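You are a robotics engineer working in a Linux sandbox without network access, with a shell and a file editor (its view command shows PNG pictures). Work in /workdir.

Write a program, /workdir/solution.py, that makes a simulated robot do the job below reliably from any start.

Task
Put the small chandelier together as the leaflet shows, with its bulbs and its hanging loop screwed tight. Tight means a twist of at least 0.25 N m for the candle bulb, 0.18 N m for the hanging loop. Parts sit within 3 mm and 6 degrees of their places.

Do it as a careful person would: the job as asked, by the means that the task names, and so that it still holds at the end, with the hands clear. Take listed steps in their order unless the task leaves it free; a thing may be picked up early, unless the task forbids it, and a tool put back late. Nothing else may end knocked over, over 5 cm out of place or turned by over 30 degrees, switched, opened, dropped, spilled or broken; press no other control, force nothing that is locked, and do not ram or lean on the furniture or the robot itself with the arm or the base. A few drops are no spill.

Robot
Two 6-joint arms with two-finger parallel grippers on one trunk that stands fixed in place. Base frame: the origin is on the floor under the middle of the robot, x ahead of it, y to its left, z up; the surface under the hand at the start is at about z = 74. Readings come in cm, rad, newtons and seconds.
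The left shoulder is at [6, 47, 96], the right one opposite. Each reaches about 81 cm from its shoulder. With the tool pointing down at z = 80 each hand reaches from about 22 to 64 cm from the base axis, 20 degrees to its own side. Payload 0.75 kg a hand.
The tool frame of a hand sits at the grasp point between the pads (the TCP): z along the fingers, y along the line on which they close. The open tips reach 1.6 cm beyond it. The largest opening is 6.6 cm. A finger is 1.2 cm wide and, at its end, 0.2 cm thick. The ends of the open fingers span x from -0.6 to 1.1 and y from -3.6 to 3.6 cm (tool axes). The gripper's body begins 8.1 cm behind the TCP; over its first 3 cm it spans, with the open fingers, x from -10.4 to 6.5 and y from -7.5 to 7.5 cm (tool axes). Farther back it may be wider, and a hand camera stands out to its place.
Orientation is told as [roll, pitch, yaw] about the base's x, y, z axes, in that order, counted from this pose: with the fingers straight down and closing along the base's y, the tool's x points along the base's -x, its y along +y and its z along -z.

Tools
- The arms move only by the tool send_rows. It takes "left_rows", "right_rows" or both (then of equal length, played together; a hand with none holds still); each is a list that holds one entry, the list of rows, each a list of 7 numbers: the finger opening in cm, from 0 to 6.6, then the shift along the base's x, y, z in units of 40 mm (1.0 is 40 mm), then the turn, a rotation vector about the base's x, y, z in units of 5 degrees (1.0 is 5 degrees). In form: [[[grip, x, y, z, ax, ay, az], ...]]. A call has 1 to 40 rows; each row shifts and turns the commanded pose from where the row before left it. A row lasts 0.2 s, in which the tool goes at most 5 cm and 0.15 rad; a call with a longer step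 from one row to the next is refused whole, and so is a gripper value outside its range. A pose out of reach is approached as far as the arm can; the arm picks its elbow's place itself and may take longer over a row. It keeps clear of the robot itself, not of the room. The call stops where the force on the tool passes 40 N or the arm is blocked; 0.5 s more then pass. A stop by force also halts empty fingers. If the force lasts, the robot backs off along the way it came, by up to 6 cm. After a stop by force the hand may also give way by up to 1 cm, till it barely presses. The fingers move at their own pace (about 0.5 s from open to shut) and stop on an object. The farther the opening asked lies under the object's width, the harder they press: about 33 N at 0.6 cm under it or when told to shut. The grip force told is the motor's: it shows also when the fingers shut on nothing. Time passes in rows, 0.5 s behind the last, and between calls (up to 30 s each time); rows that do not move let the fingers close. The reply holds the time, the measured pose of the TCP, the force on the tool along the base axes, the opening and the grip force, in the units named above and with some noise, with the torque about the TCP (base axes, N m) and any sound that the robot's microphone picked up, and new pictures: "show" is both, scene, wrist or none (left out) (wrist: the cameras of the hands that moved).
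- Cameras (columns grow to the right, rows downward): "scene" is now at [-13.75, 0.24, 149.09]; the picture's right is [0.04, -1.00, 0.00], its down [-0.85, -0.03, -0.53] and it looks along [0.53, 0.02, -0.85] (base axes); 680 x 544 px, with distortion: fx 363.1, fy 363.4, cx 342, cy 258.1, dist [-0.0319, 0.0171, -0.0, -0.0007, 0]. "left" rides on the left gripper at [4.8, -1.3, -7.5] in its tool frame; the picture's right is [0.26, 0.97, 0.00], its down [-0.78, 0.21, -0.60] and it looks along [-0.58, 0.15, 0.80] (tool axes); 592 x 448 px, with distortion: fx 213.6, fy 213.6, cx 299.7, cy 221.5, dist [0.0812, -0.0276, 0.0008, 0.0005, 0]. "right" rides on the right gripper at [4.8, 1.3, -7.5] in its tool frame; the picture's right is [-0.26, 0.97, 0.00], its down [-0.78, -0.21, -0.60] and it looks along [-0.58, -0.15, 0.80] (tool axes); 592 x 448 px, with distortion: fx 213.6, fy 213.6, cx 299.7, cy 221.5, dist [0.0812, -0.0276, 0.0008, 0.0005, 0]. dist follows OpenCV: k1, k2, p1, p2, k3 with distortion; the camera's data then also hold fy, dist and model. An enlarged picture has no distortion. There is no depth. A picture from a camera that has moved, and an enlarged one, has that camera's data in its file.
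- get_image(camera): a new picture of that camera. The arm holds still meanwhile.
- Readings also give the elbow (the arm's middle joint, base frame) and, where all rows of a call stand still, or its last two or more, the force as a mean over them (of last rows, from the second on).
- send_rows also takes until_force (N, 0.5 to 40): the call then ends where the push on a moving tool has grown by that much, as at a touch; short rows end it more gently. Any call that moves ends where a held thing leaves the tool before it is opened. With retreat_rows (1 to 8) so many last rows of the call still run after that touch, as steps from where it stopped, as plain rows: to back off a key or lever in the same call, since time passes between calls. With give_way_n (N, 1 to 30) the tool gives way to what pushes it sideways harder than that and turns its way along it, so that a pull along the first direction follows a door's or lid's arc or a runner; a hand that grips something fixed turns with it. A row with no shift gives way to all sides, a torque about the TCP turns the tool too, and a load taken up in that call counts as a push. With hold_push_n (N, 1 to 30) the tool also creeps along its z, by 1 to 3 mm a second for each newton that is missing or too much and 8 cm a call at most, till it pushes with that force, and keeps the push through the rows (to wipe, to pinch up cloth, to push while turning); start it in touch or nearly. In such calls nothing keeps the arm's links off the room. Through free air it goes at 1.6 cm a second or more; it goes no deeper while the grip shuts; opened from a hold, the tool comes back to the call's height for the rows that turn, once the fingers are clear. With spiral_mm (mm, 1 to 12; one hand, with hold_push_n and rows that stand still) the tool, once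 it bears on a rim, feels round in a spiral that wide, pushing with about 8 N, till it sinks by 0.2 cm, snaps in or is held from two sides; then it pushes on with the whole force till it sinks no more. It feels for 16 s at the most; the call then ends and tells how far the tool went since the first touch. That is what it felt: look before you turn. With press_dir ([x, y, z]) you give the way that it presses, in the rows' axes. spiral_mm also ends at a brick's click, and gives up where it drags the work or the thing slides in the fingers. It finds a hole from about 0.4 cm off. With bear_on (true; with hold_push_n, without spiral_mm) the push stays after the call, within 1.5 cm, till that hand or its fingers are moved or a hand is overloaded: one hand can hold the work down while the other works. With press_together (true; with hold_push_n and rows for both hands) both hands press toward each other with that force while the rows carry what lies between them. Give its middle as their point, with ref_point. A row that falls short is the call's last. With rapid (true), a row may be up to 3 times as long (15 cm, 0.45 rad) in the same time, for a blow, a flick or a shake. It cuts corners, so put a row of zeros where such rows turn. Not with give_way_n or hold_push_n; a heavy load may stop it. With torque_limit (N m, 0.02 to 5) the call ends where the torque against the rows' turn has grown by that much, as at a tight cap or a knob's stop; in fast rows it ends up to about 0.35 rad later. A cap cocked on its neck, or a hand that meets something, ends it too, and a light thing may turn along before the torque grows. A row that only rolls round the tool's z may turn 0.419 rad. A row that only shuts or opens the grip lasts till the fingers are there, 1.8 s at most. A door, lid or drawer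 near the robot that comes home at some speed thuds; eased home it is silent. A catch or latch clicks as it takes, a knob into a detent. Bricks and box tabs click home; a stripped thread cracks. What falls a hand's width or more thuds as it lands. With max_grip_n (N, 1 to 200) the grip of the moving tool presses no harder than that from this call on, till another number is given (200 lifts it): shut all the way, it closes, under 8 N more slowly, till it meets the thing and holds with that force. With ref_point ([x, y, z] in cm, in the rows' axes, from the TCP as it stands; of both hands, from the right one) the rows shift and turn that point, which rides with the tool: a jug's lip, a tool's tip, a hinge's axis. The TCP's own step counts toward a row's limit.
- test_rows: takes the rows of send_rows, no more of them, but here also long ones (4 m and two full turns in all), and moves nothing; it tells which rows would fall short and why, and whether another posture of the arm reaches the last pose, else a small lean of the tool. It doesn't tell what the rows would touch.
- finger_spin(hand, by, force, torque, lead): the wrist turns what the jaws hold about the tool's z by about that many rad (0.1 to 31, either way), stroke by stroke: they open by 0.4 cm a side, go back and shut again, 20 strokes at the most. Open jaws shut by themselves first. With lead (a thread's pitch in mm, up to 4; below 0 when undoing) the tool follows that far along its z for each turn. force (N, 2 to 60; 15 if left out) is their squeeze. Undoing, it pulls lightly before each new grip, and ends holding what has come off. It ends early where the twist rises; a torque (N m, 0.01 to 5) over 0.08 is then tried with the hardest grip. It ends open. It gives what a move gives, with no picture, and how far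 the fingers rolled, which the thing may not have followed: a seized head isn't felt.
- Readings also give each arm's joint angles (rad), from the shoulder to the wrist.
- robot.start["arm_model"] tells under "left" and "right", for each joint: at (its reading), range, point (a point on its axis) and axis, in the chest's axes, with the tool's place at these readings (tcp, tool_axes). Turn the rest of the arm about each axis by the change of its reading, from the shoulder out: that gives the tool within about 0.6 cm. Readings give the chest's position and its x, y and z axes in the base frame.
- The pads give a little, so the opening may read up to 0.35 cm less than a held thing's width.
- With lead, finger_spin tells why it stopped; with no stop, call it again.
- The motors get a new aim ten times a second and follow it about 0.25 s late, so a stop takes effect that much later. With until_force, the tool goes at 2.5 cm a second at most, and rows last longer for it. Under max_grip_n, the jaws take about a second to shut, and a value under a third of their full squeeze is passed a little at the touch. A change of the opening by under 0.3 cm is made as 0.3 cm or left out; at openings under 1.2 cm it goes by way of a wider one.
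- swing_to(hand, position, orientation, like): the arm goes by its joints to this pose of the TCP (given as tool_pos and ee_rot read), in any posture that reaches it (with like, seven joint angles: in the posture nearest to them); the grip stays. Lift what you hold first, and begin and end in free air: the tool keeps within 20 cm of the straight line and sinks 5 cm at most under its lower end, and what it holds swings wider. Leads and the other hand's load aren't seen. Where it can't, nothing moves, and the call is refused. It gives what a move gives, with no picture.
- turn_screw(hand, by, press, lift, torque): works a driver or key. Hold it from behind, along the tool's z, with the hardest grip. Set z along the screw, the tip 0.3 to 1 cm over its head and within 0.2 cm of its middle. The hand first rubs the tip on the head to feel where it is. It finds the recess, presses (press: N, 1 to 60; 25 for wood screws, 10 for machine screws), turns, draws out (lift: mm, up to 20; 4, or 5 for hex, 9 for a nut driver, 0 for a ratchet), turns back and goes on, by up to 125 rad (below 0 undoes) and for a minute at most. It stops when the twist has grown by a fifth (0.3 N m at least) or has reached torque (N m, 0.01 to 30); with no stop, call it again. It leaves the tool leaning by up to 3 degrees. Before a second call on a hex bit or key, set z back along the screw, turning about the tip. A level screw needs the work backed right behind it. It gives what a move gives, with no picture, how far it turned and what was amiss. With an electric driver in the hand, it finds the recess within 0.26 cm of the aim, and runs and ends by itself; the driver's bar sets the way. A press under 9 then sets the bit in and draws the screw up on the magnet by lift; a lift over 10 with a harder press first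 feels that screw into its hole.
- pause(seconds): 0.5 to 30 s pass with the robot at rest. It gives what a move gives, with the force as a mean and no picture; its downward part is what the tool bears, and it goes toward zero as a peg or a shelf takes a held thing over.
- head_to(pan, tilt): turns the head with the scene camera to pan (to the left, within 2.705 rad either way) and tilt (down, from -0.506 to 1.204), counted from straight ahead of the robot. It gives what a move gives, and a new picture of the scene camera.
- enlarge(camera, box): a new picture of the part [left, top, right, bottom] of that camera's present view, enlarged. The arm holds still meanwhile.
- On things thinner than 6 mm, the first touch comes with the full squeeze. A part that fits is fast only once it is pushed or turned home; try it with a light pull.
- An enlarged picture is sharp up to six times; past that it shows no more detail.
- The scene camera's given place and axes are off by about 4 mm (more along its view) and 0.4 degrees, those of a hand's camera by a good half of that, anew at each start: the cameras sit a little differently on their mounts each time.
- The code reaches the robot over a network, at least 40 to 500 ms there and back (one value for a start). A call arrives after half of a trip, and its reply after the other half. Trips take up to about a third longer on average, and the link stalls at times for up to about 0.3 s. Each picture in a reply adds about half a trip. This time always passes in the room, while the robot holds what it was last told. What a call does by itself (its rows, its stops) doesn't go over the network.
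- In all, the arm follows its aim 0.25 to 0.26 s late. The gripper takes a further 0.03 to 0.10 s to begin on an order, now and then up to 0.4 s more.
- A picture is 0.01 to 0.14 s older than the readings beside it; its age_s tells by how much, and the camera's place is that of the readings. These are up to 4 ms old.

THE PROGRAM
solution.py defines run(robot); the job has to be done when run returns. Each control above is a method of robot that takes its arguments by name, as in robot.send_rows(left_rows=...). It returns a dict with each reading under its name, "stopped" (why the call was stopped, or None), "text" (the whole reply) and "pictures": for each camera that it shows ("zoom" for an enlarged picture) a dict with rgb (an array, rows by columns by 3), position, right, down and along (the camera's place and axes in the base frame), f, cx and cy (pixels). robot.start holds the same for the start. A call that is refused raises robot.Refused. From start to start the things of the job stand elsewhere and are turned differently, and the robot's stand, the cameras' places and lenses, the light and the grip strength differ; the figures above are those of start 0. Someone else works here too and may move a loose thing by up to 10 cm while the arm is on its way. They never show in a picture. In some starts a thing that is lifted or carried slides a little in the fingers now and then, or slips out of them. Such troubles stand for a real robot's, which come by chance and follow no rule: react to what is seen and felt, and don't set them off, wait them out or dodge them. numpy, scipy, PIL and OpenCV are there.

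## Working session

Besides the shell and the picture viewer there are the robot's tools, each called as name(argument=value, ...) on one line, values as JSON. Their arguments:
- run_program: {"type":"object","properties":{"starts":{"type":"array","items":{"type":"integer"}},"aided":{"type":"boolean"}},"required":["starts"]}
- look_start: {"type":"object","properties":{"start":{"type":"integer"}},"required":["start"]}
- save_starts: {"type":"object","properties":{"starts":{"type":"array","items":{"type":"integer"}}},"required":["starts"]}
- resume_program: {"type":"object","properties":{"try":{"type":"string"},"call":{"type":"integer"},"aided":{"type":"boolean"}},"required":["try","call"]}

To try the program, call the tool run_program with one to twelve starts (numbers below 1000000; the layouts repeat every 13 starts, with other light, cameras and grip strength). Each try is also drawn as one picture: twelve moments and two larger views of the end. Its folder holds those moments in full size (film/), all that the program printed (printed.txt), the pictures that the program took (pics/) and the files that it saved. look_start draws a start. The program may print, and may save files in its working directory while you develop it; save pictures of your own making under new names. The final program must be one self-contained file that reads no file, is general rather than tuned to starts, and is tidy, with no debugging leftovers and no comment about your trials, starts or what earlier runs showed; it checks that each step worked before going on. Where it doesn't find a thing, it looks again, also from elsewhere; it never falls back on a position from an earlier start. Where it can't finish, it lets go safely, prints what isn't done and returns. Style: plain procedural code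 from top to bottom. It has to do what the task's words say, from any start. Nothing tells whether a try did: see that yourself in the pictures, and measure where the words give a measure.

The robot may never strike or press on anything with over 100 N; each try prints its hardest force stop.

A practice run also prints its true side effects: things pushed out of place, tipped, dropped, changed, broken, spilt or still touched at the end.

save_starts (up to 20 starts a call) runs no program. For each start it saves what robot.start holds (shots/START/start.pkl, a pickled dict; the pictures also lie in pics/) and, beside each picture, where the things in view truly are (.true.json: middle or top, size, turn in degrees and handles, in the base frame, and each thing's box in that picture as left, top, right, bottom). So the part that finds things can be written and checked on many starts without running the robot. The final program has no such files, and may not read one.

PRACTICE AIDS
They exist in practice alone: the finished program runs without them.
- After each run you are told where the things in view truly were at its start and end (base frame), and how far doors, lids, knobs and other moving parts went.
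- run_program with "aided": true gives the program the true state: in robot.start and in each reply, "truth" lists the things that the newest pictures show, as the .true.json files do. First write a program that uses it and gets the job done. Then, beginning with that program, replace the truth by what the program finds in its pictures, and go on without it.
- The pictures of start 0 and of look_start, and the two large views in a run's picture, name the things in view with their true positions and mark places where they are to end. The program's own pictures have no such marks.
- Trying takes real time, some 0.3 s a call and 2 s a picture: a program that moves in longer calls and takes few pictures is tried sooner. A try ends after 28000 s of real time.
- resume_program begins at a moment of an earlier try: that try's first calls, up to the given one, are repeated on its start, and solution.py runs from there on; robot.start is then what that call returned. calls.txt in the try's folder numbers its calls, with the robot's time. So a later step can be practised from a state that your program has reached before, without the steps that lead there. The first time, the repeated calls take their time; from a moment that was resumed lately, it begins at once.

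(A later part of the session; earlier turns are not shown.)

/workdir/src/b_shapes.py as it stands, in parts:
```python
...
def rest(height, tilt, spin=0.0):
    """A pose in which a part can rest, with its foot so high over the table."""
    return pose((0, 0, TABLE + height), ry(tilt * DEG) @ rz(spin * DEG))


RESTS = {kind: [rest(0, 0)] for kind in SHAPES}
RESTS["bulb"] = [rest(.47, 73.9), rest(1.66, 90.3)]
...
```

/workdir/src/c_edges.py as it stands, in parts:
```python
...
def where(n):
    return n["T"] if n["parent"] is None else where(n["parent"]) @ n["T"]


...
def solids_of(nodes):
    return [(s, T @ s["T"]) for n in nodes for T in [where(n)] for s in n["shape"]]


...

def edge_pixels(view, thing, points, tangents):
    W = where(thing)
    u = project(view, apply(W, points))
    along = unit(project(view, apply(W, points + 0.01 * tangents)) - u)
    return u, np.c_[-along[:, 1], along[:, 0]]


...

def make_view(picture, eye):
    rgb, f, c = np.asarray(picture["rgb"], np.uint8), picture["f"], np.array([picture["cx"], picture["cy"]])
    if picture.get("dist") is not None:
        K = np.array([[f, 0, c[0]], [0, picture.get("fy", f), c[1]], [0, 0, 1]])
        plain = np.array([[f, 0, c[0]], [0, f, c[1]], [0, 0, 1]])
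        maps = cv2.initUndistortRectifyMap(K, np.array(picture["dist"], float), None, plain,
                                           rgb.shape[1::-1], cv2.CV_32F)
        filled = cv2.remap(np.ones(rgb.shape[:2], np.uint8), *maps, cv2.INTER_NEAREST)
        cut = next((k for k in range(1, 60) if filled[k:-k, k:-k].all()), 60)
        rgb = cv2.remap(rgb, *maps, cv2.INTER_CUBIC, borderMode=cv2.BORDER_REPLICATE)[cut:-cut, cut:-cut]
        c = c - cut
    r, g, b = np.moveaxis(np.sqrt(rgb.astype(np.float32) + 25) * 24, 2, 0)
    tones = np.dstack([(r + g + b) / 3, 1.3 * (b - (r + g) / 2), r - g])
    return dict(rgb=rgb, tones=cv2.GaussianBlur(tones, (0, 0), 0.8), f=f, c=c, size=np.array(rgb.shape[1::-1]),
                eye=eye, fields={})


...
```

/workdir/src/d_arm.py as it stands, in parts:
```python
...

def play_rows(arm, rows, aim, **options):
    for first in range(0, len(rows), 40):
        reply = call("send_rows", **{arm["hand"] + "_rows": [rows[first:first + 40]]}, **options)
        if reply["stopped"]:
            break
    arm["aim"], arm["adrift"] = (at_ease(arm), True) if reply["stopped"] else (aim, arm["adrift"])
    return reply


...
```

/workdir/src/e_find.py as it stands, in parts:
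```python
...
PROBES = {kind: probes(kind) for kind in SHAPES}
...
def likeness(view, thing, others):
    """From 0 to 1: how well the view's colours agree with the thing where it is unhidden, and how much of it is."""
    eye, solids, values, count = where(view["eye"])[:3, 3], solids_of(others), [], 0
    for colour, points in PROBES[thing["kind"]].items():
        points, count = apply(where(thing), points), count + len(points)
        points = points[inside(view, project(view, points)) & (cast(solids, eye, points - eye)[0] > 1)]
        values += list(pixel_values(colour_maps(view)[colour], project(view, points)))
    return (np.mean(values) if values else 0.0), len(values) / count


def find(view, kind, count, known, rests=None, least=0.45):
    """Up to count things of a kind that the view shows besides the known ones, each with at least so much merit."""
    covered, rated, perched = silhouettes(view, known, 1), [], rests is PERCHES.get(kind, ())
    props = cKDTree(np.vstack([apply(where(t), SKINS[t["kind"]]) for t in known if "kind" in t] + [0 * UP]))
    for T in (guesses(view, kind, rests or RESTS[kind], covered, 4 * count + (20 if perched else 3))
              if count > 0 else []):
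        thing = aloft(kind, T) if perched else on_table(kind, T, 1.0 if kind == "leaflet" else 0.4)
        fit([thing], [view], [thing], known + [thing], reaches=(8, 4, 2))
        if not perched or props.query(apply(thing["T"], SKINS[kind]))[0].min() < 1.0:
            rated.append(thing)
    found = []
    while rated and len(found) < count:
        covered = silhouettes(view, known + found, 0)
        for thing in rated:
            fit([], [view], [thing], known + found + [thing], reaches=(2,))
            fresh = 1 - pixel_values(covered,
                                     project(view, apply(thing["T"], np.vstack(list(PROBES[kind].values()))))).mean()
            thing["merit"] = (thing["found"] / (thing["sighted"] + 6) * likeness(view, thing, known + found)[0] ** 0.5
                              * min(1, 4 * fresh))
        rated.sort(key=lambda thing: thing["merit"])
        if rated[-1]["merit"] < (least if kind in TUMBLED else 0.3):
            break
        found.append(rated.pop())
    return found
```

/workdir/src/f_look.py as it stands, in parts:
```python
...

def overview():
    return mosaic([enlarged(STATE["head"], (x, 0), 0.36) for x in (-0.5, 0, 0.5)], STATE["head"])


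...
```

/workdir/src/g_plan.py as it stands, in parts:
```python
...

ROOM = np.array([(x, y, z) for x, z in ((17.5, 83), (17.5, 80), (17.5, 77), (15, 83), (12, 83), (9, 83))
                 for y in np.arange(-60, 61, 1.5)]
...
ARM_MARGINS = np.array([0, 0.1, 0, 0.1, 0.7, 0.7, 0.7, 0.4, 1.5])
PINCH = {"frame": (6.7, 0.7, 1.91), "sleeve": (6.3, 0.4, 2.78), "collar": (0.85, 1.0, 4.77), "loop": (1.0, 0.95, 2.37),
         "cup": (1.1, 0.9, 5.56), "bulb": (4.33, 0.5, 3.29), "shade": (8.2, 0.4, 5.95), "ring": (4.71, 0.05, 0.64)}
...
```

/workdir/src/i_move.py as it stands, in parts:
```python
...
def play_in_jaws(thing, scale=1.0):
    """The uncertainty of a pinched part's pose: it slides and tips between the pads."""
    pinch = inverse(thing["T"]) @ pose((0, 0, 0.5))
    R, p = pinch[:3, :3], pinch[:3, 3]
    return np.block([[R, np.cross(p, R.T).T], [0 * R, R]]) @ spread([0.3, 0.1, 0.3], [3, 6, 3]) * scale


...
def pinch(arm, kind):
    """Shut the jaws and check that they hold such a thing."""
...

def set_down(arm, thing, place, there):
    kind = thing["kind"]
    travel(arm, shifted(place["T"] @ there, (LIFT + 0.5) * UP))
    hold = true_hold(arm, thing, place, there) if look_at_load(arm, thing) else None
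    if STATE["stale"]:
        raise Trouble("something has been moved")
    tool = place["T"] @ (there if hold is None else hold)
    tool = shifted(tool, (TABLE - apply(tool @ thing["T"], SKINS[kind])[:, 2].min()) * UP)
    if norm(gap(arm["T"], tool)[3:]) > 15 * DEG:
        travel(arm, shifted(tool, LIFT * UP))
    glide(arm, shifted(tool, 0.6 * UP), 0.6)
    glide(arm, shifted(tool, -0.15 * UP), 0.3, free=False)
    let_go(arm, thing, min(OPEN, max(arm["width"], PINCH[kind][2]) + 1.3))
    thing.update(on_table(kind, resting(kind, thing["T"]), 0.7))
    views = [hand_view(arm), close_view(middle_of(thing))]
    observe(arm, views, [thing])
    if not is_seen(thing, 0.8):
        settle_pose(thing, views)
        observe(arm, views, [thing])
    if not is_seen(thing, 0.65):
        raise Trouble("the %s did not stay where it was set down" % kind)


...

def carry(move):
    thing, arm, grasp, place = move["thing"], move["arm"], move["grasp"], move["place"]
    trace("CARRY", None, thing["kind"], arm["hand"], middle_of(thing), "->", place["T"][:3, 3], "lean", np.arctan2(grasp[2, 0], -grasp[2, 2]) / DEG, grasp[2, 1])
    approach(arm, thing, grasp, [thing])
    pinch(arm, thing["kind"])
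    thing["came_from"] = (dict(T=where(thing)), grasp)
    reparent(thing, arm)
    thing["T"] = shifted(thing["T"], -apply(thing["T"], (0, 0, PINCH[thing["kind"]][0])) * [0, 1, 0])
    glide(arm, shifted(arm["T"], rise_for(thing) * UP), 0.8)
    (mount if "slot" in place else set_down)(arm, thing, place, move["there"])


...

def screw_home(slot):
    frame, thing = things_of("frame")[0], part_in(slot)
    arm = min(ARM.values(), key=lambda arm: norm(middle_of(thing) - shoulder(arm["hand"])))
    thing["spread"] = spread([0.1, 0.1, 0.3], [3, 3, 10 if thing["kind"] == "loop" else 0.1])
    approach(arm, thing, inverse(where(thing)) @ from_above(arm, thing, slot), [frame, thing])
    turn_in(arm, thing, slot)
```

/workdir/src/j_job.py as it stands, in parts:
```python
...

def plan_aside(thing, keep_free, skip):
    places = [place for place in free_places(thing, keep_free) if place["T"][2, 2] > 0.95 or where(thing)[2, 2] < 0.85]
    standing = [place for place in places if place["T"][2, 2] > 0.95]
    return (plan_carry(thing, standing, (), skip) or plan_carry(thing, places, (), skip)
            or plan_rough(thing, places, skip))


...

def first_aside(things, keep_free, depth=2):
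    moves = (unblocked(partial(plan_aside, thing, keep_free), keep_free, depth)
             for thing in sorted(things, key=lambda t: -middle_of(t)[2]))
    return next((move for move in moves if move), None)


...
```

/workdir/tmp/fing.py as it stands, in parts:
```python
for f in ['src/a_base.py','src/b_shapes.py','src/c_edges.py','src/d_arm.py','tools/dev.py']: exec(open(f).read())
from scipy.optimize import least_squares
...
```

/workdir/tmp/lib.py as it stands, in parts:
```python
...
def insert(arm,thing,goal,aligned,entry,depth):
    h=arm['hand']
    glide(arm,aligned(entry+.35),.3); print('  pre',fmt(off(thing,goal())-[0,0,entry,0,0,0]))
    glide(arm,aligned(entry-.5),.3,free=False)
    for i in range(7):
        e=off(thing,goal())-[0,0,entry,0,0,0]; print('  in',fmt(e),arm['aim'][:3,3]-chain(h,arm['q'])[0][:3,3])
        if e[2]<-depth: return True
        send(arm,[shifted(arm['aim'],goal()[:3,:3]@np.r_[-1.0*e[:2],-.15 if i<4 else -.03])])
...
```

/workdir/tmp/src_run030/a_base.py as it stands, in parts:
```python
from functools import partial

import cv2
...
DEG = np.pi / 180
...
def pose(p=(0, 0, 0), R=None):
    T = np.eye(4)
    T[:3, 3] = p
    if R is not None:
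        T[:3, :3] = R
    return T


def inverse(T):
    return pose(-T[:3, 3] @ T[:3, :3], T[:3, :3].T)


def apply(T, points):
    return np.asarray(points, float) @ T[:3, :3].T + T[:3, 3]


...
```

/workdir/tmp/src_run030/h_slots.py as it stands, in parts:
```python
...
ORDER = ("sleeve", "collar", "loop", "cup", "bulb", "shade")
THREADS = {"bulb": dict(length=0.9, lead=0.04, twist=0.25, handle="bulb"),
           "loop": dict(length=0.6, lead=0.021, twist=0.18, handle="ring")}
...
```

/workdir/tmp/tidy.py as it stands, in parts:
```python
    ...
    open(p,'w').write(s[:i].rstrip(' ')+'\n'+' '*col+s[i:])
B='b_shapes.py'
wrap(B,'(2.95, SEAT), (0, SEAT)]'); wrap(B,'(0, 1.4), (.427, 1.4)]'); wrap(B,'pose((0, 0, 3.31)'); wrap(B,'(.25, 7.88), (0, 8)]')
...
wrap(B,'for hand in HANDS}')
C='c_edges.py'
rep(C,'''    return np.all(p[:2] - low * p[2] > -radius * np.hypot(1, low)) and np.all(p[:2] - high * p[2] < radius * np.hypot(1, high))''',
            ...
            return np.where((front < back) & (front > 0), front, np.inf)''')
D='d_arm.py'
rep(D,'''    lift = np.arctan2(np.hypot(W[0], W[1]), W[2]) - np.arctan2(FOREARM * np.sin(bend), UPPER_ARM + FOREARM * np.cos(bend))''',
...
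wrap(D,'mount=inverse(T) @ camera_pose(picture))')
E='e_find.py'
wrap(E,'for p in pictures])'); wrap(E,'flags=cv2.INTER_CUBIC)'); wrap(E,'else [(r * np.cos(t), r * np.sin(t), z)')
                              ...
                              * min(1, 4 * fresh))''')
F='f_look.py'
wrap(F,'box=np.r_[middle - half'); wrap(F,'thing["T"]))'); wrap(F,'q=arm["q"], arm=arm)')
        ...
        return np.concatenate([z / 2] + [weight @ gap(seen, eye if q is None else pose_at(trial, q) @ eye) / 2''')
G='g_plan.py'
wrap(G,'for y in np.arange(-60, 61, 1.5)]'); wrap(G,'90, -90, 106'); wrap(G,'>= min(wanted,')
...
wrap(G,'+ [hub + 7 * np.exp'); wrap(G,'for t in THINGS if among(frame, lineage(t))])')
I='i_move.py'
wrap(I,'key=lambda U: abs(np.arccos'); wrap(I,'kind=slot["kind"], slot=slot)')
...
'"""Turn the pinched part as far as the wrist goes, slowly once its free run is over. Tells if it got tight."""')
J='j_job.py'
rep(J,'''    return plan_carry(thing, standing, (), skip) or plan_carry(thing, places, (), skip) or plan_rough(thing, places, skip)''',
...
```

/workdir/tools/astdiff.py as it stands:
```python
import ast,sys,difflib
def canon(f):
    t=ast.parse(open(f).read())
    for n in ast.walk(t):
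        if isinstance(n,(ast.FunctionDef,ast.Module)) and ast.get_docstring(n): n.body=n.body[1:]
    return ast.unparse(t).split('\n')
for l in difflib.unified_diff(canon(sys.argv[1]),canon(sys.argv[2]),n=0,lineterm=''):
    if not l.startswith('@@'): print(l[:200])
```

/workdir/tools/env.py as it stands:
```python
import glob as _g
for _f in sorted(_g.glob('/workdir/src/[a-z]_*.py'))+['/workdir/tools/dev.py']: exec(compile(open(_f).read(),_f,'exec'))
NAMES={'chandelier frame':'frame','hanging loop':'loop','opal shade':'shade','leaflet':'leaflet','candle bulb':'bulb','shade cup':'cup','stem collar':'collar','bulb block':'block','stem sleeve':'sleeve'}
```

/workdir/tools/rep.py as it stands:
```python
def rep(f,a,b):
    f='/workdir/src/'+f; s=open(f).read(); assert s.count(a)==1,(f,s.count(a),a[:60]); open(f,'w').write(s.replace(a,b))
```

```bash
cd /workdir && cat > tmp/tidy2.py <<'EOF'
import sys; sys.path.insert(0,'/workdir/tools')
from rep import rep
def doc(f,head,text):
    rep(f,head+'\n',head+'\n    """'+text+'"""\n')
rep('a_base.py','from functools import partial\n','''"""Put the small chandelier together in the leaflet's order: sleeve, collar, loop, cups, bulbs, shades.

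Things are found by fitting their shapes to the edges in the pictures; the same fits tell how far the arms truly
are from their readings. The frame is drawn to where both arms reach it. Each part is then picked up, set down and
taken anew where it has to be righted or passed on, threaded onto its peg and checked in a picture. The loop and
the bulbs are turned until they are down and the twist is felt. After a step that failed, the table is looked
over again and the next move is planned afresh.

Lengths are in cm, angles in rad unless they are multiplied by DEG, and poses are 4 x 4 matrices.
"""

from functools import partial
''')
rep('i_move.py','''    pinch = inverse(thing["T"]) @ pose((0, 0, 0.5))
    R, p = pinch[:3, :3], pinch[:3, 3]''','''    pads = inverse(thing["T"]) @ pose((0, 0, 0.5))
    R, p = pads[:3, :3], pads[:3, 3]''')
rep('e_find.py','''    """From 0 to 1: how well the view's colours agree with the thing where it is unhidden, and how much of it is."""
    eye, solids, values, count = where(view["eye"])[:3, 3], solids_of(others), [], 0
    for colour, points in PROBES[thing["kind"]].items():
        points, count = apply(where(thing), points), count + len(points)
''','''    """From 0 to 1: how well the view's colours agree with the thing where it is unhidden."""
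    eye, solids, values = where(view["eye"])[:3, 3], solids_of(others), []
    for colour, points in PROBES[thing["kind"]].items():
        points = apply(where(thing), points)
''')
rep('e_find.py','return (np.mean(values) if values else 0.0), len(values) / count','return np.mean(values) if values else 0.0')
rep('e_find.py','known + found)[0] ** 0.5','known + found) ** 0.5')
rep('g_plan.py','PINCH = {"frame"',"# Where each kind is held: the height on it, how far past the tool's point that lies, and its width there.\nPINCH = {\"frame\"")
rep('g_plan.py','ROOM = np.array(',"# Points on the robot's own stand and on the wall beside the table.\nROOM = np.array(")
rep('h_slots.py','THREADS = {"bulb"',"# Each thread's length, its advance for each rad, the twist (N m) that counts as tight and the hold for turning it.\nTHREADS = {\"bulb\"")
rep('b_shapes.py','RESTS = {kind: [rest(0, 0)]','# How things lie at the outset, and how else they may lie after a fall.\nRESTS = {kind: [rest(0, 0)]')
doc('c_edges.py','def make_view(picture, eye):',"A picture without its distortion, made ready for finding edges, with the node of its camera.")
doc('c_edges.py','def edge_pixels(view, thing, points, tangents):',"The pixels of a thing's edge points and the edges' normals there.")
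doc('d_arm.py','def play_rows(arm, rows, aim, **options):',"Play rows that end at the given aim; after a stop the aim is where the hand stands.")
doc('f_look.py','def overview():',"The head's enlarged view of the whole table.")
doc('i_move.py','def set_down(arm, thing, place, there):',"Set the held part on the table, let go and check that it stays.")
doc('i_move.py','def carry(move):',"Pick a part up and take it to its place on the frame or to a stop on the table.")
doc('i_move.py','def screw_home(slot):',"Take hold of a part that stands loose on its thread and screw it in.")
doc('j_job.py','def plan_aside(thing, keep_free, skip):',"A carry that takes a part to an open spot, upright if that can be done.")
doc('j_job.py','def first_aside(things, keep_free, depth=2):',"A move toward setting one of the things aside, the highest first.")
EOF
python tmp/tidy2.py && grep -n 'likeness' src/*.py tools/*.py; cp solution.py tmp/final_v1.py; python tools/final.py && python tools/astdiff.py tmp/final_v1.py solution.py; cat tools/env.py; sed -n 1,200p tools/dev.py | grep -n 'class Fake' -A40; ls runs | tail -12
```

```text
src/e_find.py:138:def likeness(view, thing, others):
src/e_find.py:165:            thing["merit"] = (thing["found"] / (thing["sighted"] + 6) * likeness(view, thing, known + found) ** 0.5
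102160 chars 2126 lines
long lines 0 120
--- 
+++ 
-    eye, solids, values, count = (where(view['eye'])[:3, 3], solids_of(others), [], 0)
+    eye, solids, values = (where(view['eye'])[:3, 3], solids_of(others), [])
-        points, count = (apply(where(thing), points), count + len(points))
+        points = apply(where(thing), points)
-    return (np.mean(values) if values else 0.0, len(values) / count)
+    return np.mean(values) if values else 0.0
-            thing['merit'] = thing['found'] / (thing['sighted'] + 6) * likeness(view, thing, known + found)[0] ** 0.5 * min(1, 4 * fresh)
+            thing['merit'] = thing['found'] / (thing['sighted'] + 6) * likeness(view, thing, known + found) ** 0.5 * min(1, 4 * fresh)
-    pinch = inverse(thing['T']) @ pose((0, 0, 0.5))
-    R, p = (pinch[:3, :3], pinch[:3, 3])
+    pads = inverse(thing['T']) @ pose((0, 0, 0.5))
+    R, p = (pads[:3, :3], pads[:3, 3])
import glob as _g
for _f in sorted(_g.glob('/workdir/src/[a-z]_*.py'))+['/workdir/tools/dev.py']: exec(compile(open(_f).read(),_f,'exec'))
NAMES={'chandelier frame':'frame','hanging loop':'loop','opal shade':'shade','leaflet':'leaflet','candle bulb':'bulb','shade cup':'cup','stem collar':'collar','bulb block':'block','stem sleeve':'sleeve'}
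37:class Fake:
38-    """lenient replay of a logged run from call n on; moves are not matched one to one"""
39-    Refused=Done
40-    def __init__(s,run,n):
41-        d=glob.glob('/workdir/runs/%s*'%run)[0]; s.L=pickle.load(open(d+'/log.pkl','rb')); s.n=n
42-        pics=sorted(glob.glob(d+'/pics/*.png'),key=lambda p:int(p.split('/')[-1].split('_')[0]))
43-        s.m=dict(zip([i for i,e in enumerate(s.L) if e and e[0] in('get_image','enlarge','head_to')][::-1],pics[::-1]))
44-        load_ck(run,n); STATE['robot']=s; s.last=next(e[2] for e in s.L[n-1::-1] if 'left_tool_pos' in e[2])
45-    def move(s,**k):
46-        if 'max_grip_n' in k:
47-            j=s.n
48-            while j not in s.m and 'max_grip_n' not in s.L[j][1]: j+=1
49-            if j not in s.m: s.n=j
50-        if s.n not in s.m and ('max_grip_n' in k or 'max_grip_n' not in s.L[s.n][1]): s.last=s.L[s.n][2]; s.n+=1
51-        return s.last
52-    send_rows=swing_to=pause=move
53-    def get_image(s,camera,box=None):
54-        while s.n not in s.m: s.last=s.L[s.n][2]; s.n+=1; note(s.last)
55-        if s.L[s.n][1]['camera']!=camera:
56-            if camera=='scene': raise Trouble('REPLAY no zoom here')
57-            s.n+=1; return s.get_image(camera)
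58-        s.n+=1; return dict(pictures={'zoom' if box else camera:load_pic(s.m[s.n-1])},stopped=None)
59-    enlarge=get_image
60-def steps(run,pat):
61-    import re
62-    return [(int(l.split()[0][1:]),l.split()[2:4]) for l in open(glob.glob('/workdir/runs/%s*'%run)[0]+'/trace.txt') if re.search(pat,l)]
63-def runs(*pats): return [d.split('/')[-1] for p in pats for d in sorted(glob.glob('/workdir/runs/%s*'%p))]
030_start143
030_start144
030_start145
030_start146
030_start147
030_start148
030_start150
030_start151
030_start152
030_start153
030_start154
030_start164
```

```bash
cd /workdir && cp solution.py tmp/final_v2.py && rm -rf tmp/src_v2 && cp -r src tmp/src_v2
```

```text
(no output)
```

run_program(starts=[169,170,171,172,173,174,175,176,177,178,179,180])

```text
start 169: the program ran to its end; ended at 1264 s after 864 calls; force stops 0; side effects: none; picture: runs/031_start169/film.png
truly, at the start (base frame, cm): chandelier frame middle [52.9, 3.6, 81.9], turned -94.0 degrees; shade cup middle [29.4, 21.8, 74.8], turned -3.0 degrees; opal shade middle [70.7, 14.9, 78.9], turned 119.0 degrees; shade cup middle [34.1, 8.0, 74.8], turned -136.0 degrees; opal shade middle [48.4, 25.4, 78.9], turned 138.0 degrees; shade cup middle [66.7, 31.7, 74.8], turned 109.0 degrees; opal shade middle [52.7, 44.1, 78.9], turned 80.0 degrees; stem sleeve middle [23.9, -20.4, 78.0], turned -145.0 degrees; stem collar middle [35.4, -32.6, 75.0], turned -40.0 degrees; candle bulb middle [57.9, -14.1, 75.6], turned -162.0 degrees; candle bulb middle [35.8, -7.6, 75.6], turned -158.0 degrees; candle bulb middle [51.2, -28.7, 75.6], turned -69.0 degrees; hanging loop middle [26.6, -2.1, 74.9], turned -6.0 degrees; bulb block middle [48.5, -19.5, 75.1],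 turned 0.0 degrees
truly, at the end (base frame, cm): chandelier frame middle [39.9, 7.1, 81.9], turned -45.0 degrees; shade cup middle [40.7, -6.3, 79.4], turned -112.0 degrees; opal shade middle [26.5, 8.4, 83.9], turned 119.0 degrees; shade cup middle [46.2, 13.3, 79.4], turned 139.0 degrees; opal shade middle [46.1, 13.3, 83.9], turned 175.0 degrees; shade cup middle [26.5, 8.2, 79.4], turned 89.0 degrees; opal shade middle [40.7, -6.3, 83.9], turned 80.0 degrees; stem sleeve middle [37.8, 5.1, 82.6], turned 56.0 degrees; stem collar middle [37.7, 5.1, 87.6], turned -146.0 degrees; candle bulb middle [40.7, -6.4, 84.6], turned -142.0 degrees; candle bulb middle [46.2, 13.3, 84.6], turned 168.0 degrees; candle bulb middle [26.4, 8.2, 84.6], turned -176.0 degrees; hanging loop middle [37.7, 5.0, 91.2], turned 91.0 degrees
Trouble: stopped in row 2 (left hand): the held thing left the tool; the commanded pose is now the measured one
The chandelier is together.

start 170: the program ran to its end; ended at 1174 s after 842 calls; force stops 0; side effects: none; picture: runs/031_start170/film.png
truly, at the start (base frame, cm): chandelier frame middle [58.5, 14.5, 81.9], turned -88.0 degrees; shade cup middle [34.5, 12.5, 74.8], turned 85.0 degrees; opal shade middle [50.5, 32.7, 78.9], turned -178.0 degrees; shade cup middle [33.2, 37.3, 74.8], turned 33.0 degrees; opal shade middle [55.3, 51.3, 78.9], turned -86.0 degrees; shade cup middle [61.0, 39.3, 74.8], turned 56.0 degrees; opal shade middle [74.4, 34.1, 78.9], turned -87.0 degrees; stem sleeve middle [38.0, 4.9, 78.0], turned -155.0 degrees; stem collar middle [37.0, -19.4, 75.0], turned 20.0 degrees; candle bulb middle [51.9, -17.8, 75.6], turned -141.0 degrees; candle bulb middle [56.0, -2.6, 75.7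], turned -93.0 degrees; candle bulb middle [37.4, -9.4, 75.6], turned -169.0 degrees; hanging loop middle [33.9, -0.5, 74.9], turned 88.0 degrees; bulb block middle [53.5, -9.5, 75.1], turned 0.0 degrees
truly, at the end (base frame, cm): chandelier frame middle [46.6, 21.7, 81.9], turned -66.0 degrees; shade cup middle [54.6, 25.4, 79.4], turned -143.0 degrees; opal shade middle [54.7, 25.3, 83.9], turned -153.0 degrees; shade cup middle [34.3, 27.3, 79.4], turned -111.0 degrees; opal shade middle [42.6, 8.8, 83.9], turned -26.0 degrees; shade cup middle [42.7, 8.7, 79.4], turned 68.0 degrees; opal shade middle [34.4, 27.3, 83.9], turned -3.0 degrees; stem sleeve middle [43.9, 20.4, 82.6], turned 169.0 degrees; stem collar middle [43.9, 20.5, 87.6], turned -169.0 degrees; candle bulb middle [34.3, 27.4, 84.6], turned -122.0 degrees; candle bulb middle [42.7, 8.8, 84.6], turned -155.0 degrees; candle bulb middle [54.6, 25.4, 84.6], turned 77.0 degrees; hanging loop middle [43.9, 20.5, 91.2], turned -67.0 degrees
The chandelier is together.

start 171: the program ran to its end; ended at 1290 s after 848 calls; force stops 0; side effects: none; picture: runs/031_start171/film.png
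truly, at the start (base frame, cm): chandelier frame middle [39.4, 3.0, 81.9], turned -127.0 degrees; shade cup middle [61.3, 21.5, 74.8], turned 87.0 degrees; opal shade middle [74.3, 39.4, 78.9], turned 126.0 degrees; shade cup middle [43.4, 29.1, 74.8], turned 63.0 degrees; opal shade middle [56.2, 33.9, 78.9], turned 32.0 degrees; shade cup middle [62.9, 9.6, 74.8], turned -96.0 degrees; opal shade middle [36.8, 42.3, 78.9], turned -3.0 degrees; stem sleeve middle [37.9, -27.1, 78.0], turned -2.0 degrees; stem collar middle [56.4, -40.1, 75.0], turned 103.0 degrees; candle bulb middle [33.0, -19.1, 75.6], turned 84.0 degrees; candle bulb middle [62.8, -5.4, 75.6], turned 95.0 degrees; candle bulb middle [53.9, -28.6, 75.6], turned 58.0 degrees; hanging loop middle [39.7, -35.9, 74.9], turned -175.0 degrees; bulb block middle [48.5, -19.5, 75.1], turned 0.0 degrees
truly, at the end (base frame, cm): chandelier frame middle [37.2, 0.4, 81.9], turned -146.0 degrees; shade cup middle [42.1, -6.9, 79.4], turned 26.0 degrees; opal shade middle [40.6, 13.4, 83.9], turned -18.0 degrees; shade cup middle [23.7, 2.0, 79.4], turned 161.0 degrees; opal shade middle [23.7, 1.9, 83.9], turned -40.0 degrees; shade cup middle [40.6, 13.5, 79.4], turned 74.0 degrees; opal shade middle [42.2, -7.0, 83.9], turned 73.0 degrees; stem sleeve middle [35.5, 2.9, 82.6], turned -159.0 degrees; stem collar middle [35.5, 2.9, 87.6], turned -114.0 degrees; candle bulb middle [40.6, 13.5, 84.6], turned 176.0 degrees; candle bulb middle [23.7, 2.0, 84.6], turned -76.0 degrees; candle bulb middle [42.2, -6.9, 84.6], turned -45.0 degrees; hanging loop middle [35.5, 2.9, 91.2], turned 87.0 degrees
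Trouble: the cup or a thing near it is not where it was
The chandelier is together.

start 172: the program ran to its end; ended at 1411 s after 832 calls; force stops 0; side effects: none; picture: runs/031_start172/film.png
truly, at the start (base frame, cm): chandelier frame middle [58.4, -0.7, 81.9], turned -90.0 degrees; shade cup middle [38.1, 17.4, 74.8], turned -32.0 degrees; opal shade middle [51.2, 21.0, 78.9], turned 138.0 degrees; shade cup middle [66.5, 19.6, 74.8], turned -104.0 degrees; opal shade middle [28.5, 19.1, 78.9], turned 23.0 degrees; shade cup middle [51.8, 34.0, 74.8], turned -172.0 degrees; opal shade middle [66.6, 30.1, 78.9], turned -130.0 degrees; stem sleeve middle [47.6, -32.0, 78.0], turned -59.0 degrees; stem collar middle [57.3, -35.3, 75.0], turned 107.0 degrees; candle bulb middle [43.3, -7.4, 75.6], turned 111.0 degrees; candle bulb middle [40.2, 9.5, 75.6], turned 42.0 degrees; candle bulb middle [38.3, -0.5, 75.6], turned -116.0 degrees; hanging loop middle [34.9, -12.1, 74.9], turned -102.0 degrees; bulb block middle [53.5, -19.5, 75.1], turned 0.0 degrees
truly, at the end (base frame, cm): chandelier frame middle [38.3, 7.7, 81.9], turned -47.0 degrees; shade cup middle [44.7, 13.6, 79.4], turned -58.0 degrees; opal shade middle [44.8, 13.6, 83.9], turned 139.0 degrees; shade cup middle [24.8, 9.1, 79.4], turned -102.0 degrees; opal shade middle [38.7, -5.9, 83.9], turned 109.0 degrees; shade cup middle [38.7, -5.8, 79.4], turned -78.0 degrees; opal shade middle [24.8, 9.1, 83.9], turned 89.0 degrees; stem sleeve middle [36.2, 5.7, 82.6], turned -109.0 degrees; stem collar middle [36.1, 5.7, 87.6], turned 178.0 degrees; candle bulb middle [38.7, -5.8, 84.6], turned 170.0 degrees; candle bulb middle [24.8, 9.2, 84.6], turned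 -148.0 degrees; candle bulb middle [44.8, 13.7, 84.6], turned 116.0 degrees; hanging loop middle [36.1, 5.7, 91.2], turned -89.0 degrees
The chandelier is together.

start 173: the program ran to its end; ended at 1149 s after 953 calls; force stops 0; side effects: none; picture: runs/031_start173/film.png
truly, at the start (base frame, cm): chandelier frame middle [52.4, 18.8, 81.9], turned -92.0 degrees; shade cup middle [43.9, 40.2, 74.8], turned 75.0 degrees; opal shade middle [33.9, 21.5, 78.9], turned -1.0 degrees; shade cup middle [28.3, 29.7, 74.8], turned 161.0 degrees; opal shade middle [58.3, 41.1, 78.9], turned -134.0 degrees; shade cup middle [59.2, 51.3, 74.8], turned 11.0 degrees; opal shade middle [73.9, 44.5, 78.9], turned 94.0 degrees; stem sleeve middle [34.8, 8.8, 78.0], turned -24.0 degrees; stem collar middle [52.3, -11.7, 75.0], turned -158.0 degrees; candle bulb middle [46.5, -27.3, 75.6], turned -159.0 degrees; candle bulb middle [32.1, -4.1, 75.6], turned -4.0 degrees; candle bulb middle [68.3, 23.5, 75.6], turned 66.0 degrees; hanging loop middle [59.4, -21.9, 74.9], turned -95.0 degrees; bulb block middle [48.5, -4.5, 75.1], turned 0.0 degrees; leaflet middle [76.9, -10.7, 87.3], turned -86.0 degrees
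truly, at the end (base frame, cm): chandelier frame middle [40.0, 21.8, 81.9], turned -48.0 degrees; shade cup middle [40.2, 8.3, 79.4], turned 15.0 degrees; opal shade middle [40.3, 8.3, 83.9], turned -146.0 degrees; shade cup middle [26.7, 23.5, 79.4], turned 4.0 degrees; opal shade middle [46.6, 27.7, 83.9], turned -123.0 degrees; shade cup middle [46.6, 27.7, 79.4], turned -109.0 degrees; opal shade middle [26.8, 23.5, 83.9], turned 154.0 degrees; stem sleeve middle [37.9, 19.8, 82.6], turned 23.0 degrees; stem collar middle [37.9, 19.8, 87.6], turned 93.0 degrees; candle bulb middle [40.3, 8.3, 84.6], turned -80.0 degrees; candle bulb middle [46.6, 27.7, 84.6], turned 110.0 degrees; candle bulb middle [26.6, 23.5, 84.6], turned 27.0 degrees; hanging loop middle [37.8, 19.9, 91.2], turned -72.0 degrees
The chandelier is together.

start 174: the program ran to its end; ended at 1113 s after 802 calls; force stops 0; side effects: none; picture: runs/031_start174/film.png
truly, at the start (base frame, cm): chandelier frame middle [36.4, 13.6, 81.9], turned 151.0 degrees; shade cup middle [46.4, 35.6, 74.8], turned -33.0 degrees; opal shade middle [46.0, 50.9, 78.9], turned -145.0 degrees; shade cup middle [71.7, 28.9, 74.8], turned 99.0 degrees; opal shade middle [59.8, 47.2, 78.9], turned -97.0 degrees; shade cup middle [66.2, 19.2, 74.8], turned -44.0 degrees; opal shade middle [57.3, 37.8, 78.9], turned -8.0 degrees; stem sleeve middle [32.8, -17.1, 78.0], turned -25.0 degrees; stem collar middle [57.7, -16.4, 75.0], turned -97.0 degrees; candle bulb middle [39.9, -23.2, 75.6], turned -35.0 degrees; candle bulb middle [63.2, -29.3, 75.7], turned 150.0 degrees; candle bulb middle [59.0, 3.9, 75.6], turned 24.0 degrees; hanging loop middle [35.9, -8.8, 74.9], turned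 -43.0 degrees; bulb block middle [53.5, -9.5, 75.1], turned 0.0 degrees
truly, at the end (base frame, cm): chandelier frame middle [36.3, 13.5, 81.9], turned 150.0 degrees; shade cup middle [49.6, 16.2, 79.4], turned 135.0 degrees; opal shade middle [49.7, 16.2, 83.9], turned 47.0 degrees; shade cup middle [31.9, 5.8, 79.4], turned 162.0 degrees; opal shade middle [31.8, 26.1, 83.9], turned 83.0 degrees; shade cup middle [31.8, 26.2, 79.4], turned -164.0 degrees; opal shade middle [32.0, 5.7, 83.9], turned 172.0 degrees; stem sleeve middle [37.8, 16.1, 82.6], turned -122.0 degrees; stem collar middle [37.7, 16.1, 87.6], turned -97.0 degrees; candle bulb middle [49.6, 16.2, 84.6], turned -116.0 degrees; candle bulb middle [32.0, 5.8, 84.6], turned 164.0 degrees; candle bulb middle [31.8, 26.3, 84.6], turned 53.0 degrees; hanging loop middle [37.8, 16.1, 91.2], turned -77.0 degrees
The chandelier is together.

start 175: the program ran to its end; ended at 1474 s after 922 calls; force stops 0; side effects: none; picture: runs/031_start175/film.png
truly, at the start (base frame, cm): chandelier frame middle [59.9, 5.0, 81.9], turned -88.0 degrees; shade cup middle [59.9, 29.8, 74.8], turned -29.0 degrees; opal shade middle [41.9, 34.8, 78.9], turned 179.0 degrees; shade cup middle [32.4, 15.2, 74.8], turned 111.0 degrees; opal shade middle [41.1, -5.9, 78.9], turned 102.0 degrees; shade cup middle [72.5, 24.8, 74.8], turned 96.0 degrees; opal shade middle [74.1, 41.2, 78.9], turned 23.0 degrees; stem sleeve middle [62.8, -41.6, 78.0], turned -24.0 degrees; stem collar middle [53.7, -28.4, 75.0], turned 157.0 degrees; candle bulb middle [44.4, 19.3, 75.6], turned 131.0 degrees; candle bulb middle [62.9, -33.7, 75.6], turned -38.0 degrees; candle bulb middle [25.9, -13.9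, 75.6], turned 169.0 degrees; hanging loop middle [46.0, -36.9, 74.9], turned -109.0 degrees; bulb block middle [53.5, -19.5, 75.1], turned 0.0 degrees
truly, at the end (base frame, cm): chandelier frame middle [36.1, 4.8, 81.9], turned -23.0 degrees; shade cup middle [23.3, 0.5, 79.4], turned 115.0 degrees; opal shade middle [23.3, 0.4, 83.9], turned 59.0 degrees; shade cup middle [42.2, -7.3, 79.4], turned 156.0 degrees; opal shade middle [42.3, -7.2, 83.9], turned -91.0 degrees; shade cup middle [39.5, 12.9, 79.4], turned -12.0 degrees; opal shade middle [39.5, 12.8, 83.9], turned -48.0 degrees; stem sleeve middle [35.0, 2.1, 82.6], turned 30.0 degrees; stem collar middle [35.0, 2.1, 87.6], turned -135.0 degrees; candle bulb middle [23.3, 0.5, 84.6], turned 153.0 degrees; candle bulb middle [39.5, 12.9, 84.6], turned 125.0 degrees; candle bulb middle [42.1, -7.3, 84.6], turned -27.0 degrees; hanging loop middle [35.0, 2.0, 91.2], turned 96.0 degrees
Trouble: stopped in row 5 (left hand): the held thing left the tool; the commanded pose is now the measured one
Trouble: stopped in row 4 (right hand): the held thing left the tool; the commanded pose is now the measured one
The chandelier is together.

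start 176: the program ran to its end; ended at 1058 s after 792 calls; force stops 0; side effects: none; picture: runs/031_start176/film.png
truly, at the start (base frame, cm): chandelier frame middle [38.2, 19.2, 81.9], turned -88.0 degrees; shade cup middle [35.8, 50.6, 74.8], turned -109.0 degrees; opal shade middle [57.9, 24.3, 78.9], turned 103.0 degrees; shade cup middle [66.9, 24.3, 74.8], turned -75.0 degrees; opal shade middle [43.5, 37.5, 78.9], turned -173.0 degrees; shade cup middle [74.6, 34.3, 74.8], turned -140.0 degrees; opal shade middle [75.7, 43.4, 78.9], turned -10.0 degrees; stem sleeve middle [64.9, 17.0, 78.0], turned 42.0 degrees; stem collar middle [27.4, -7.0, 75.0], turned -97.0 degrees; candle bulb middle [37.7, -27.0, 75.6], turned 6.0 degrees; candle bulb middle [35.6, -4.0, 75.6], turned 76.0 degrees; candle bulb middle [56.3, -14.5, 75.7], turned -40.0 degrees; hanging loop middle [48.1, -19.3, 74.9], turned 93.0 degrees; bulb block middle [48.5, -4.5, 75.1], turned 0.0 degrees
truly, at the end (base frame, cm): chandelier frame middle [38.2, 19.2, 81.9], turned -88.0 degrees; shade cup middle [47.0, 19.5, 79.4], turned -97.0 degrees; opal shade middle [47.0, 19.4, 83.9], turned -156.0 degrees; shade cup middle [29.0, 29.0, 79.4], turned -147.0 degrees; opal shade middle [29.7, 8.4, 83.9], turned -40.0 degrees; shade cup middle [29.8, 8.5, 79.4], turned -119.0 degrees; opal shade middle [29.0, 28.8, 83.9], turned -151.0 degrees; stem sleeve middle [35.2, 19.0, 82.6], turned 102.0 degrees; stem collar middle [35.2, 19.0, 87.6], turned -133.0 degrees; candle bulb middle [47.0, 19.5, 84.6], turned 65.0 degrees; candle bulb middle [28.9, 29.0, 84.6], turned 72.0 degrees; candle bulb middle [29.8, 8.6, 84.6], turned -84.0 degrees; hanging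 loop middle [35.2, 19.0, 91.2], turned 100.0 degrees
The chandelier is together.

start 177: the program ran to its end; ended at 1346 s after 902 calls; force stops 0; side effects: none; picture: runs/031_start177/film.png
truly, at the start (base frame, cm): chandelier frame middle [49.6, 2.8, 81.9], turned -168.0 degrees; shade cup middle [45.4, 23.1, 74.8], turned -106.0 degrees; opal shade middle [55.4, 31.6, 78.9], turned 163.0 degrees; shade cup middle [57.0, 21.3, 74.8], turned -100.0 degrees; opal shade middle [35.9, 40.6, 78.9], turned -174.0 degrees; shade cup middle [66.8, 25.5, 74.8], turned -137.0 degrees; opal shade middle [68.0, 39.6, 78.9], turned 106.0 degrees; stem sleeve middle [34.5, -15.5, 78.0], turned 87.0 degrees; stem collar middle [48.2, -31.4, 75.0], turned -102.0 degrees; candle bulb middle [30.3, -32.4, 75.6], turned -53.0 degrees; candle bulb middle [59.9, -34.9, 75.6], turned 66.0 degrees; candle bulb middle [70.3, 15.2, 75.6], turned -45.0 degrees; hanging loop middle [59.6, -27.1, 74.9], turned -69.0 degrees; bulb block middle [53.5, -19.5, 75.1], turned 0.0 degrees
truly, at the end (base frame, cm): chandelier frame middle [36.3, -1.0, 81.9], turned -137.0 degrees; shade cup middle [42.4, -7.4, 79.4], turned 84.0 degrees; opal shade middle [42.4, -7.5, 83.9], turned 102.0 degrees; shade cup middle [22.8, -1.4, 79.4], turned 101.0 degrees; opal shade middle [37.9, 12.4, 83.9], turned -76.0 degrees; shade cup middle [37.9, 12.4, 79.4], turned 54.0 degrees; opal shade middle [22.8, -1.5, 83.9], turned 9.0 degrees; stem sleeve middle [34.4, 1.3, 82.6], turned 97.0 degrees; stem collar middle [34.4, 1.3, 87.6], turned -33.0 degrees; candle bulb middle [22.8, -1.4, 84.6], turned -69.0 degrees; candle bulb middle [42.3, -7.5, 84.6], turned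 -48.0 degrees; candle bulb middle [37.8, 12.5, 84.6], turned 169.0 degrees; hanging loop middle [34.3, 1.2, 91.2], turned -153.0 degrees
Trouble: stopped in row 6 (left hand): the held thing left the tool; the commanded pose is now the measured one
The chandelier is together.

start 178: the program ran to its end; ended at 1327 s after 957 calls; force stops 0; side effects: none; picture: runs/031_start178/film.png
truly, at the start (base frame, cm): chandelier frame middle [63.1, 6.3, 81.9], turned -91.0 degrees; shade cup middle [44.1, -5.5, 74.8], turned -93.0 degrees; opal shade middle [70.7, 25.6, 78.9], turned -104.0 degrees; shade cup middle [42.4, 23.2, 74.8], turned -142.0 degrees; opal shade middle [49.5, 50.1, 78.9], turned 177.0 degrees; shade cup middle [67.7, 34.8, 74.8], turned 165.0 degrees; opal shade middle [56.3, 33.7, 78.9], turned -156.0 degrees; stem sleeve middle [71.6, -10.3, 78.0], turned -126.0 degrees; stem collar middle [67.5, -28.1, 75.0], turned 48.0 degrees; candle bulb middle [47.6, -17.6, 75.6], turned -112.0 degrees; candle bulb middle [50.9, -24.0, 75.6], turned 48.0 degrees; candle bulb middle [42.8, -23.7, 75.6], turned 177.0 degrees; hanging loop middle [57.2, -25.0, 74.9], turned 38.0 degrees; bulb block middle [58.5, -14.5, 75.1], turned 0.0 degrees
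truly, at the end (base frame, cm): chandelier frame middle [35.9, 5.3, 81.9], turned -26.0 degrees; shade cup middle [41.2, -7.2, 79.4], turned -131.0 degrees; opal shade middle [39.7, 13.1, 83.9], turned 136.0 degrees; shade cup middle [22.8, 1.7, 79.4], turned -34.0 degrees; opal shade middle [41.2, -7.3, 83.9], turned 129.0 degrees; shade cup middle [39.7, 13.2, 79.4], turned 152.0 degrees; opal shade middle [22.7, 1.6, 83.9], turned 12.0 degrees; stem sleeve middle [34.6, 2.5, 82.6], turned -62.0 degrees; stem collar middle [34.5, 2.5, 87.6], turned 151.0 degrees; candle bulb middle [41.2, -7.2, 84.6], turned -124.0 degrees; candle bulb middle [39.7, 13.2, 84.6], turned -126.0 degrees; candle bulb middle [22.8, 1.7, 84.6], turned -52.0 degrees; hanging loop middle [34.6, 2.6, 91.2], turned 136.0 degrees
Trouble: stopped in row 3 (left hand): the held thing left the tool; the commanded pose is now the measured one
The chandelier is together.

start 179: the program ran to its end; ended at 1172 s after 880 calls; force stops 0; side effects: none; picture: runs/031_start179/film.png
truly, at the start (base frame, cm): chandelier frame middle [56.5, -12.3, 81.9], turned 4.0 degrees; shade cup middle [32.7, -9.2, 74.8], turned -28.0 degrees; opal shade middle [47.6, 25.5, 78.9], turned 83.0 degrees; shade cup middle [36.3, 10.8, 74.8], turned 131.0 degrees; opal shade middle [67.3, 11.7, 78.9], turned 59.0 degrees; shade cup middle [38.4, 22.0, 74.8], turned 137.0 degrees; opal shade middle [72.0, 29.8, 78.9], turned -172.0 degrees; stem sleeve middle [55.3, -35.7, 78.0], turned -137.0 degrees; stem collar middle [37.3, -24.0, 75.0], turned 113.0 degrees; candle bulb middle [50.2, -45.4, 75.6], turned -62.0 degrees; candle bulb middle [62.0, -37.8, 75.6], turned 47.0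 degrees; candle bulb middle [36.3, -35.3, 75.6], turned -144.0 degrees; hanging loop middle [37.5, -1.5, 74.9], turned 1.0 degrees; bulb block middle [53.5, -29.5, 75.1], turned 0.0 degrees
truly, at the end (base frame, cm): chandelier frame middle [36.6, -4.5, 81.9], turned -2.0 degrees; shade cup middle [46.6, -13.5, 79.4], turned 153.0 degrees; opal shade middle [46.7, -13.5, 83.9], turned -73.0 degrees; shade cup middle [36.8, 4.3, 79.4], turned -85.0 degrees; opal shade middle [36.9, 4.4, 83.9], turned 95.0 degrees; shade cup middle [26.2, -13.0, 79.4], turned 39.0 degrees; opal shade middle [26.3, -13.1, 83.9], turned -172.0 degrees; stem sleeve middle [36.6, -7.4, 82.6], turned -113.0 degrees; stem collar middle [36.6, -7.4, 87.6], turned -7.0 degrees; candle bulb middle [36.8, 4.4, 84.6], turned -171.0 degrees; candle bulb middle [26.1, -13.1, 84.6], turned -48.0 degrees; candle bulb middle [46.6, -13.6, 84.6], turned -44.0 degrees; hanging loop middle [36.5, -7.4, 91.2], turned -159.0 degrees; bulb block middle [53.5, -29.5, 75.1], turned 0.0 degrees
The chandelier is together.

start 180: the program ran to its end; ended at 1323 s after 830 calls; force stops 0; side effects: none; picture: runs/031_start180/film.png
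truly, at the start (base frame, cm): chandelier frame middle [50.7, 9.5, 81.9], turned 11.0 degrees; shade cup middle [36.1, 31.3, 74.8], turned 130.0 degrees; opal shade middle [62.2, 43.8, 78.9], turned -74.0 degrees; shade cup middle [49.3, 31.1, 74.8], turned 23.0 degrees; opal shade middle [45.3, 50.8, 78.9], turned -126.0 degrees; shade cup middle [59.8, 28.0, 74.8], turned -20.0 degrees; opal shade middle [75.3, 38.1, 78.9], turned 119.0 degrees; stem sleeve middle [49.9, -16.4, 78.0], turned -177.0 degrees; stem collar middle [68.1, -30.4, 75.0], turned -19.0 degrees; candle bulb middle [40.3, -24.4, 75.7], turned 143.0 degrees; candle bulb middle [61.7, -19.0, 75.7], turned 48.0 degrees; candle bulb middle [51.2, -26.7, 75.6], turned -28.0 degrees; hanging loop middle [58.6, -30.1, 74.9], turned 103.0 degrees; bulb block middle [53.5, -9.5, 75.1], turned 0.0 degrees
truly, at the end (base frame, cm): chandelier frame middle [34.3, 8.4, 81.9], turned 71.0 degrees; shade cup middle [46.0, 15.2, 79.4], turned -12.0 degrees; opal shade middle [46.0, 15.1, 83.9], turned 21.0 degrees; shade cup middle [39.3, -4.1, 79.4], turned 138.0 degrees; opal shade middle [39.4, -4.2, 83.9], turned 102.0 degrees; shade cup middle [26.0, 11.3, 79.4], turned 175.0 degrees; opal shade middle [25.9, 11.4, 83.9], turned -26.0 degrees; stem sleeve middle [37.2, 7.4, 82.6], turned 148.0 degrees; stem collar middle [37.2, 7.4, 87.6], turned 81.0 degrees; candle bulb middle [46.1, 15.1, 84.6], turned 86.0 degrees; candle bulb middle [39.3, -4.2, 84.6], turned -28.0 degrees; candle bulb middle [26.0, 11.3, 84.6], turned -82.0 degrees; hanging loop middle [37.1, 7.4, 91.2], turned -85.0 degrees
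Trouble: the cup or a thing near it is not where it was
The chandelier is together.
```

```bash
cd /workdir; ls runs/031_start175 runs/031_start175/film; ls runs/031_start175/pics | tail -6; cut -c1-600 runs/031_start175/printed.txt; head -c 1500 runs/031_start175/calls.txt; echo; grep -n 'pause' runs/031_start175/calls.txt | cut -c1-300; cat tools/tight.py; cat tools/sum.sh
```

```text
runs/031_start175:
calls.txt
film
film.png
pics
printed.txt
solution.py

runs/031_start175/film:
00_0s.png
01_41s.png
02_98s.png
03_142s.png
04_234s.png
05_328s.png
06_510s.png
07_704s.png
08_867s.png
09_1019s.png
10_1264s.png
11_1474s.png
980_zoom.json
980_zoom.png
981_zoom.json
981_zoom.png
982_zoom.json
982_zoom.png
Trouble: stopped in row 5 (left hand): the held thing left the tool; the commanded pose is now the measured one
Trouble: stopped in row 4 (right hand): the held thing left the tool; the commanded pose is now the measured one
The chandelier is together.
1 1.8 s swing_to
2 4.0 s swing_to
3 5.4 s head_to
4 5.9 s enlarge
5 6.3 s enlarge
6 6.8 s enlarge
7 14.3 s send_rows
8 14.6 s get_image
9 18.3 s send_rows
10 18.6 s get_image
11 22.1 s send_rows
12 22.4 s get_image
13 28.6 s send_rows
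14 29.0 s get_image
15 29.8 s enlarge
16 34.4 s send_rows
17 37.3 s send_rows
18 37.6 s get_image
19 41.3 s send_rows
20 41.6 s get_image
21 45.1 s send_rows
22 45.4 s get_image
23 51.6 s send_rows
24 52.0 s get_image
25 52.7 s enlarge
26 57.3 s send_rows
27 67.2 s send_rows
28 67.5 s get_image
29 69.3 s send_rows
30 71.5 s send_rows
31 72.5 s send_rows
32 73.5 s send_rows
33 74.6 s send_rows
34 75.8 s send_rows
35 77.4 s send_rows
36 81.7 s send_rows
37 82.0 s get_image
38 82.5 s enlarge
39 84.7 s send_rows
40 86.1 s send_rows
41 87.1 s send_rows
42 88.3 s send_rows
43 89.6 s send_rows
44 91.8 s send_rows
45 92.1 s get_image
46 92.6 s enlarge
47 97.0 s send_rows
48 98.0 s swing_to
49 102.5 s send_rows
50 102.8 s get_image
51 104.9 s send_rows
52 106.7 s send_rows
53 107.7 s send_rows
54 109.0 s send_rows
55 110.4 s send_rows
56 112.0 s send_rows
57 113.8 s send_rows
58 115.7 s send_rows
59 117.3 s send_rows
60 118.7 s send_rows
61 120.3 s send_rows
62 121.8 s send_rows
63 123.2 s send_rows
64 124.6 s send_rows
65 126.3 s send_rows
66 127.7 s send_rows
67 129.4 s send_rows
68 131.0 s send_rows
69 133.6 s send_rows
70 134.6 s send_rows
71 135.6 s send_rows
72 136.8 s send_rows
73 138.0 s swing_to
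74 142.0 s send_rows
75 143.1 s swing_to
76 143.5 
327:327 532.4 s pause
328:328 533.7 s pause
330:330 536.0 s pause
331:331 537.4 s pause
333:333 539.8 s pause
334:334 541.1 s pause
546:546 885.4 s pause
547:547 886.7 s pause
551:551 891.1 s pause
552:552 892.4 s pause
554:554 894.8 s pause
555:555 896.1 s pause
557:557 898.4 s pause
558:558 899.8 s pause
560:560 902.2 s pause
561:561 903.5 s pause
654:654 1057.5 s pause
655:655 1058.8 s pause
782:782 1273.8 s pause
783:783 1275.2 s pause
785:785 1277.5 s pause
786:786 1278.9 s pause
788:788 1281.3 s pause
789:789 1282.6 s pause
import glob,re,sys
for d in sorted(glob.glob('/workdir/runs/%s*'%sys.argv[1])):
    L=open(d+'/trace.txt').read().split('\n'); out=[]; n=0; tot=0
    for i,l in enumerate(L):
        if 'rolled' in l: last=l.split()
        if 'STROKE' in l:
            w=l.split(); n+=1; tot+=float(w[3])
            if w[5]=='True': out.append('%s %sNm d%s %d/%.0f'%(w[2][:2],last[3],w[4],n,tot)); n=tot=0
    print(d[-3:],' | '.join(out))
P="Trouble|DOUBT|lost|unseen|STOPPED|pinched|send_rows|swing_to|refreshed \[.[a-z]|Not done"
for d in /workdir/runs/$1*; do echo "== $(basename $d)"; grep -E "${2:-$P}" $d/trace.txt | grep -v "torque grew" | cut -c1-170; done
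```

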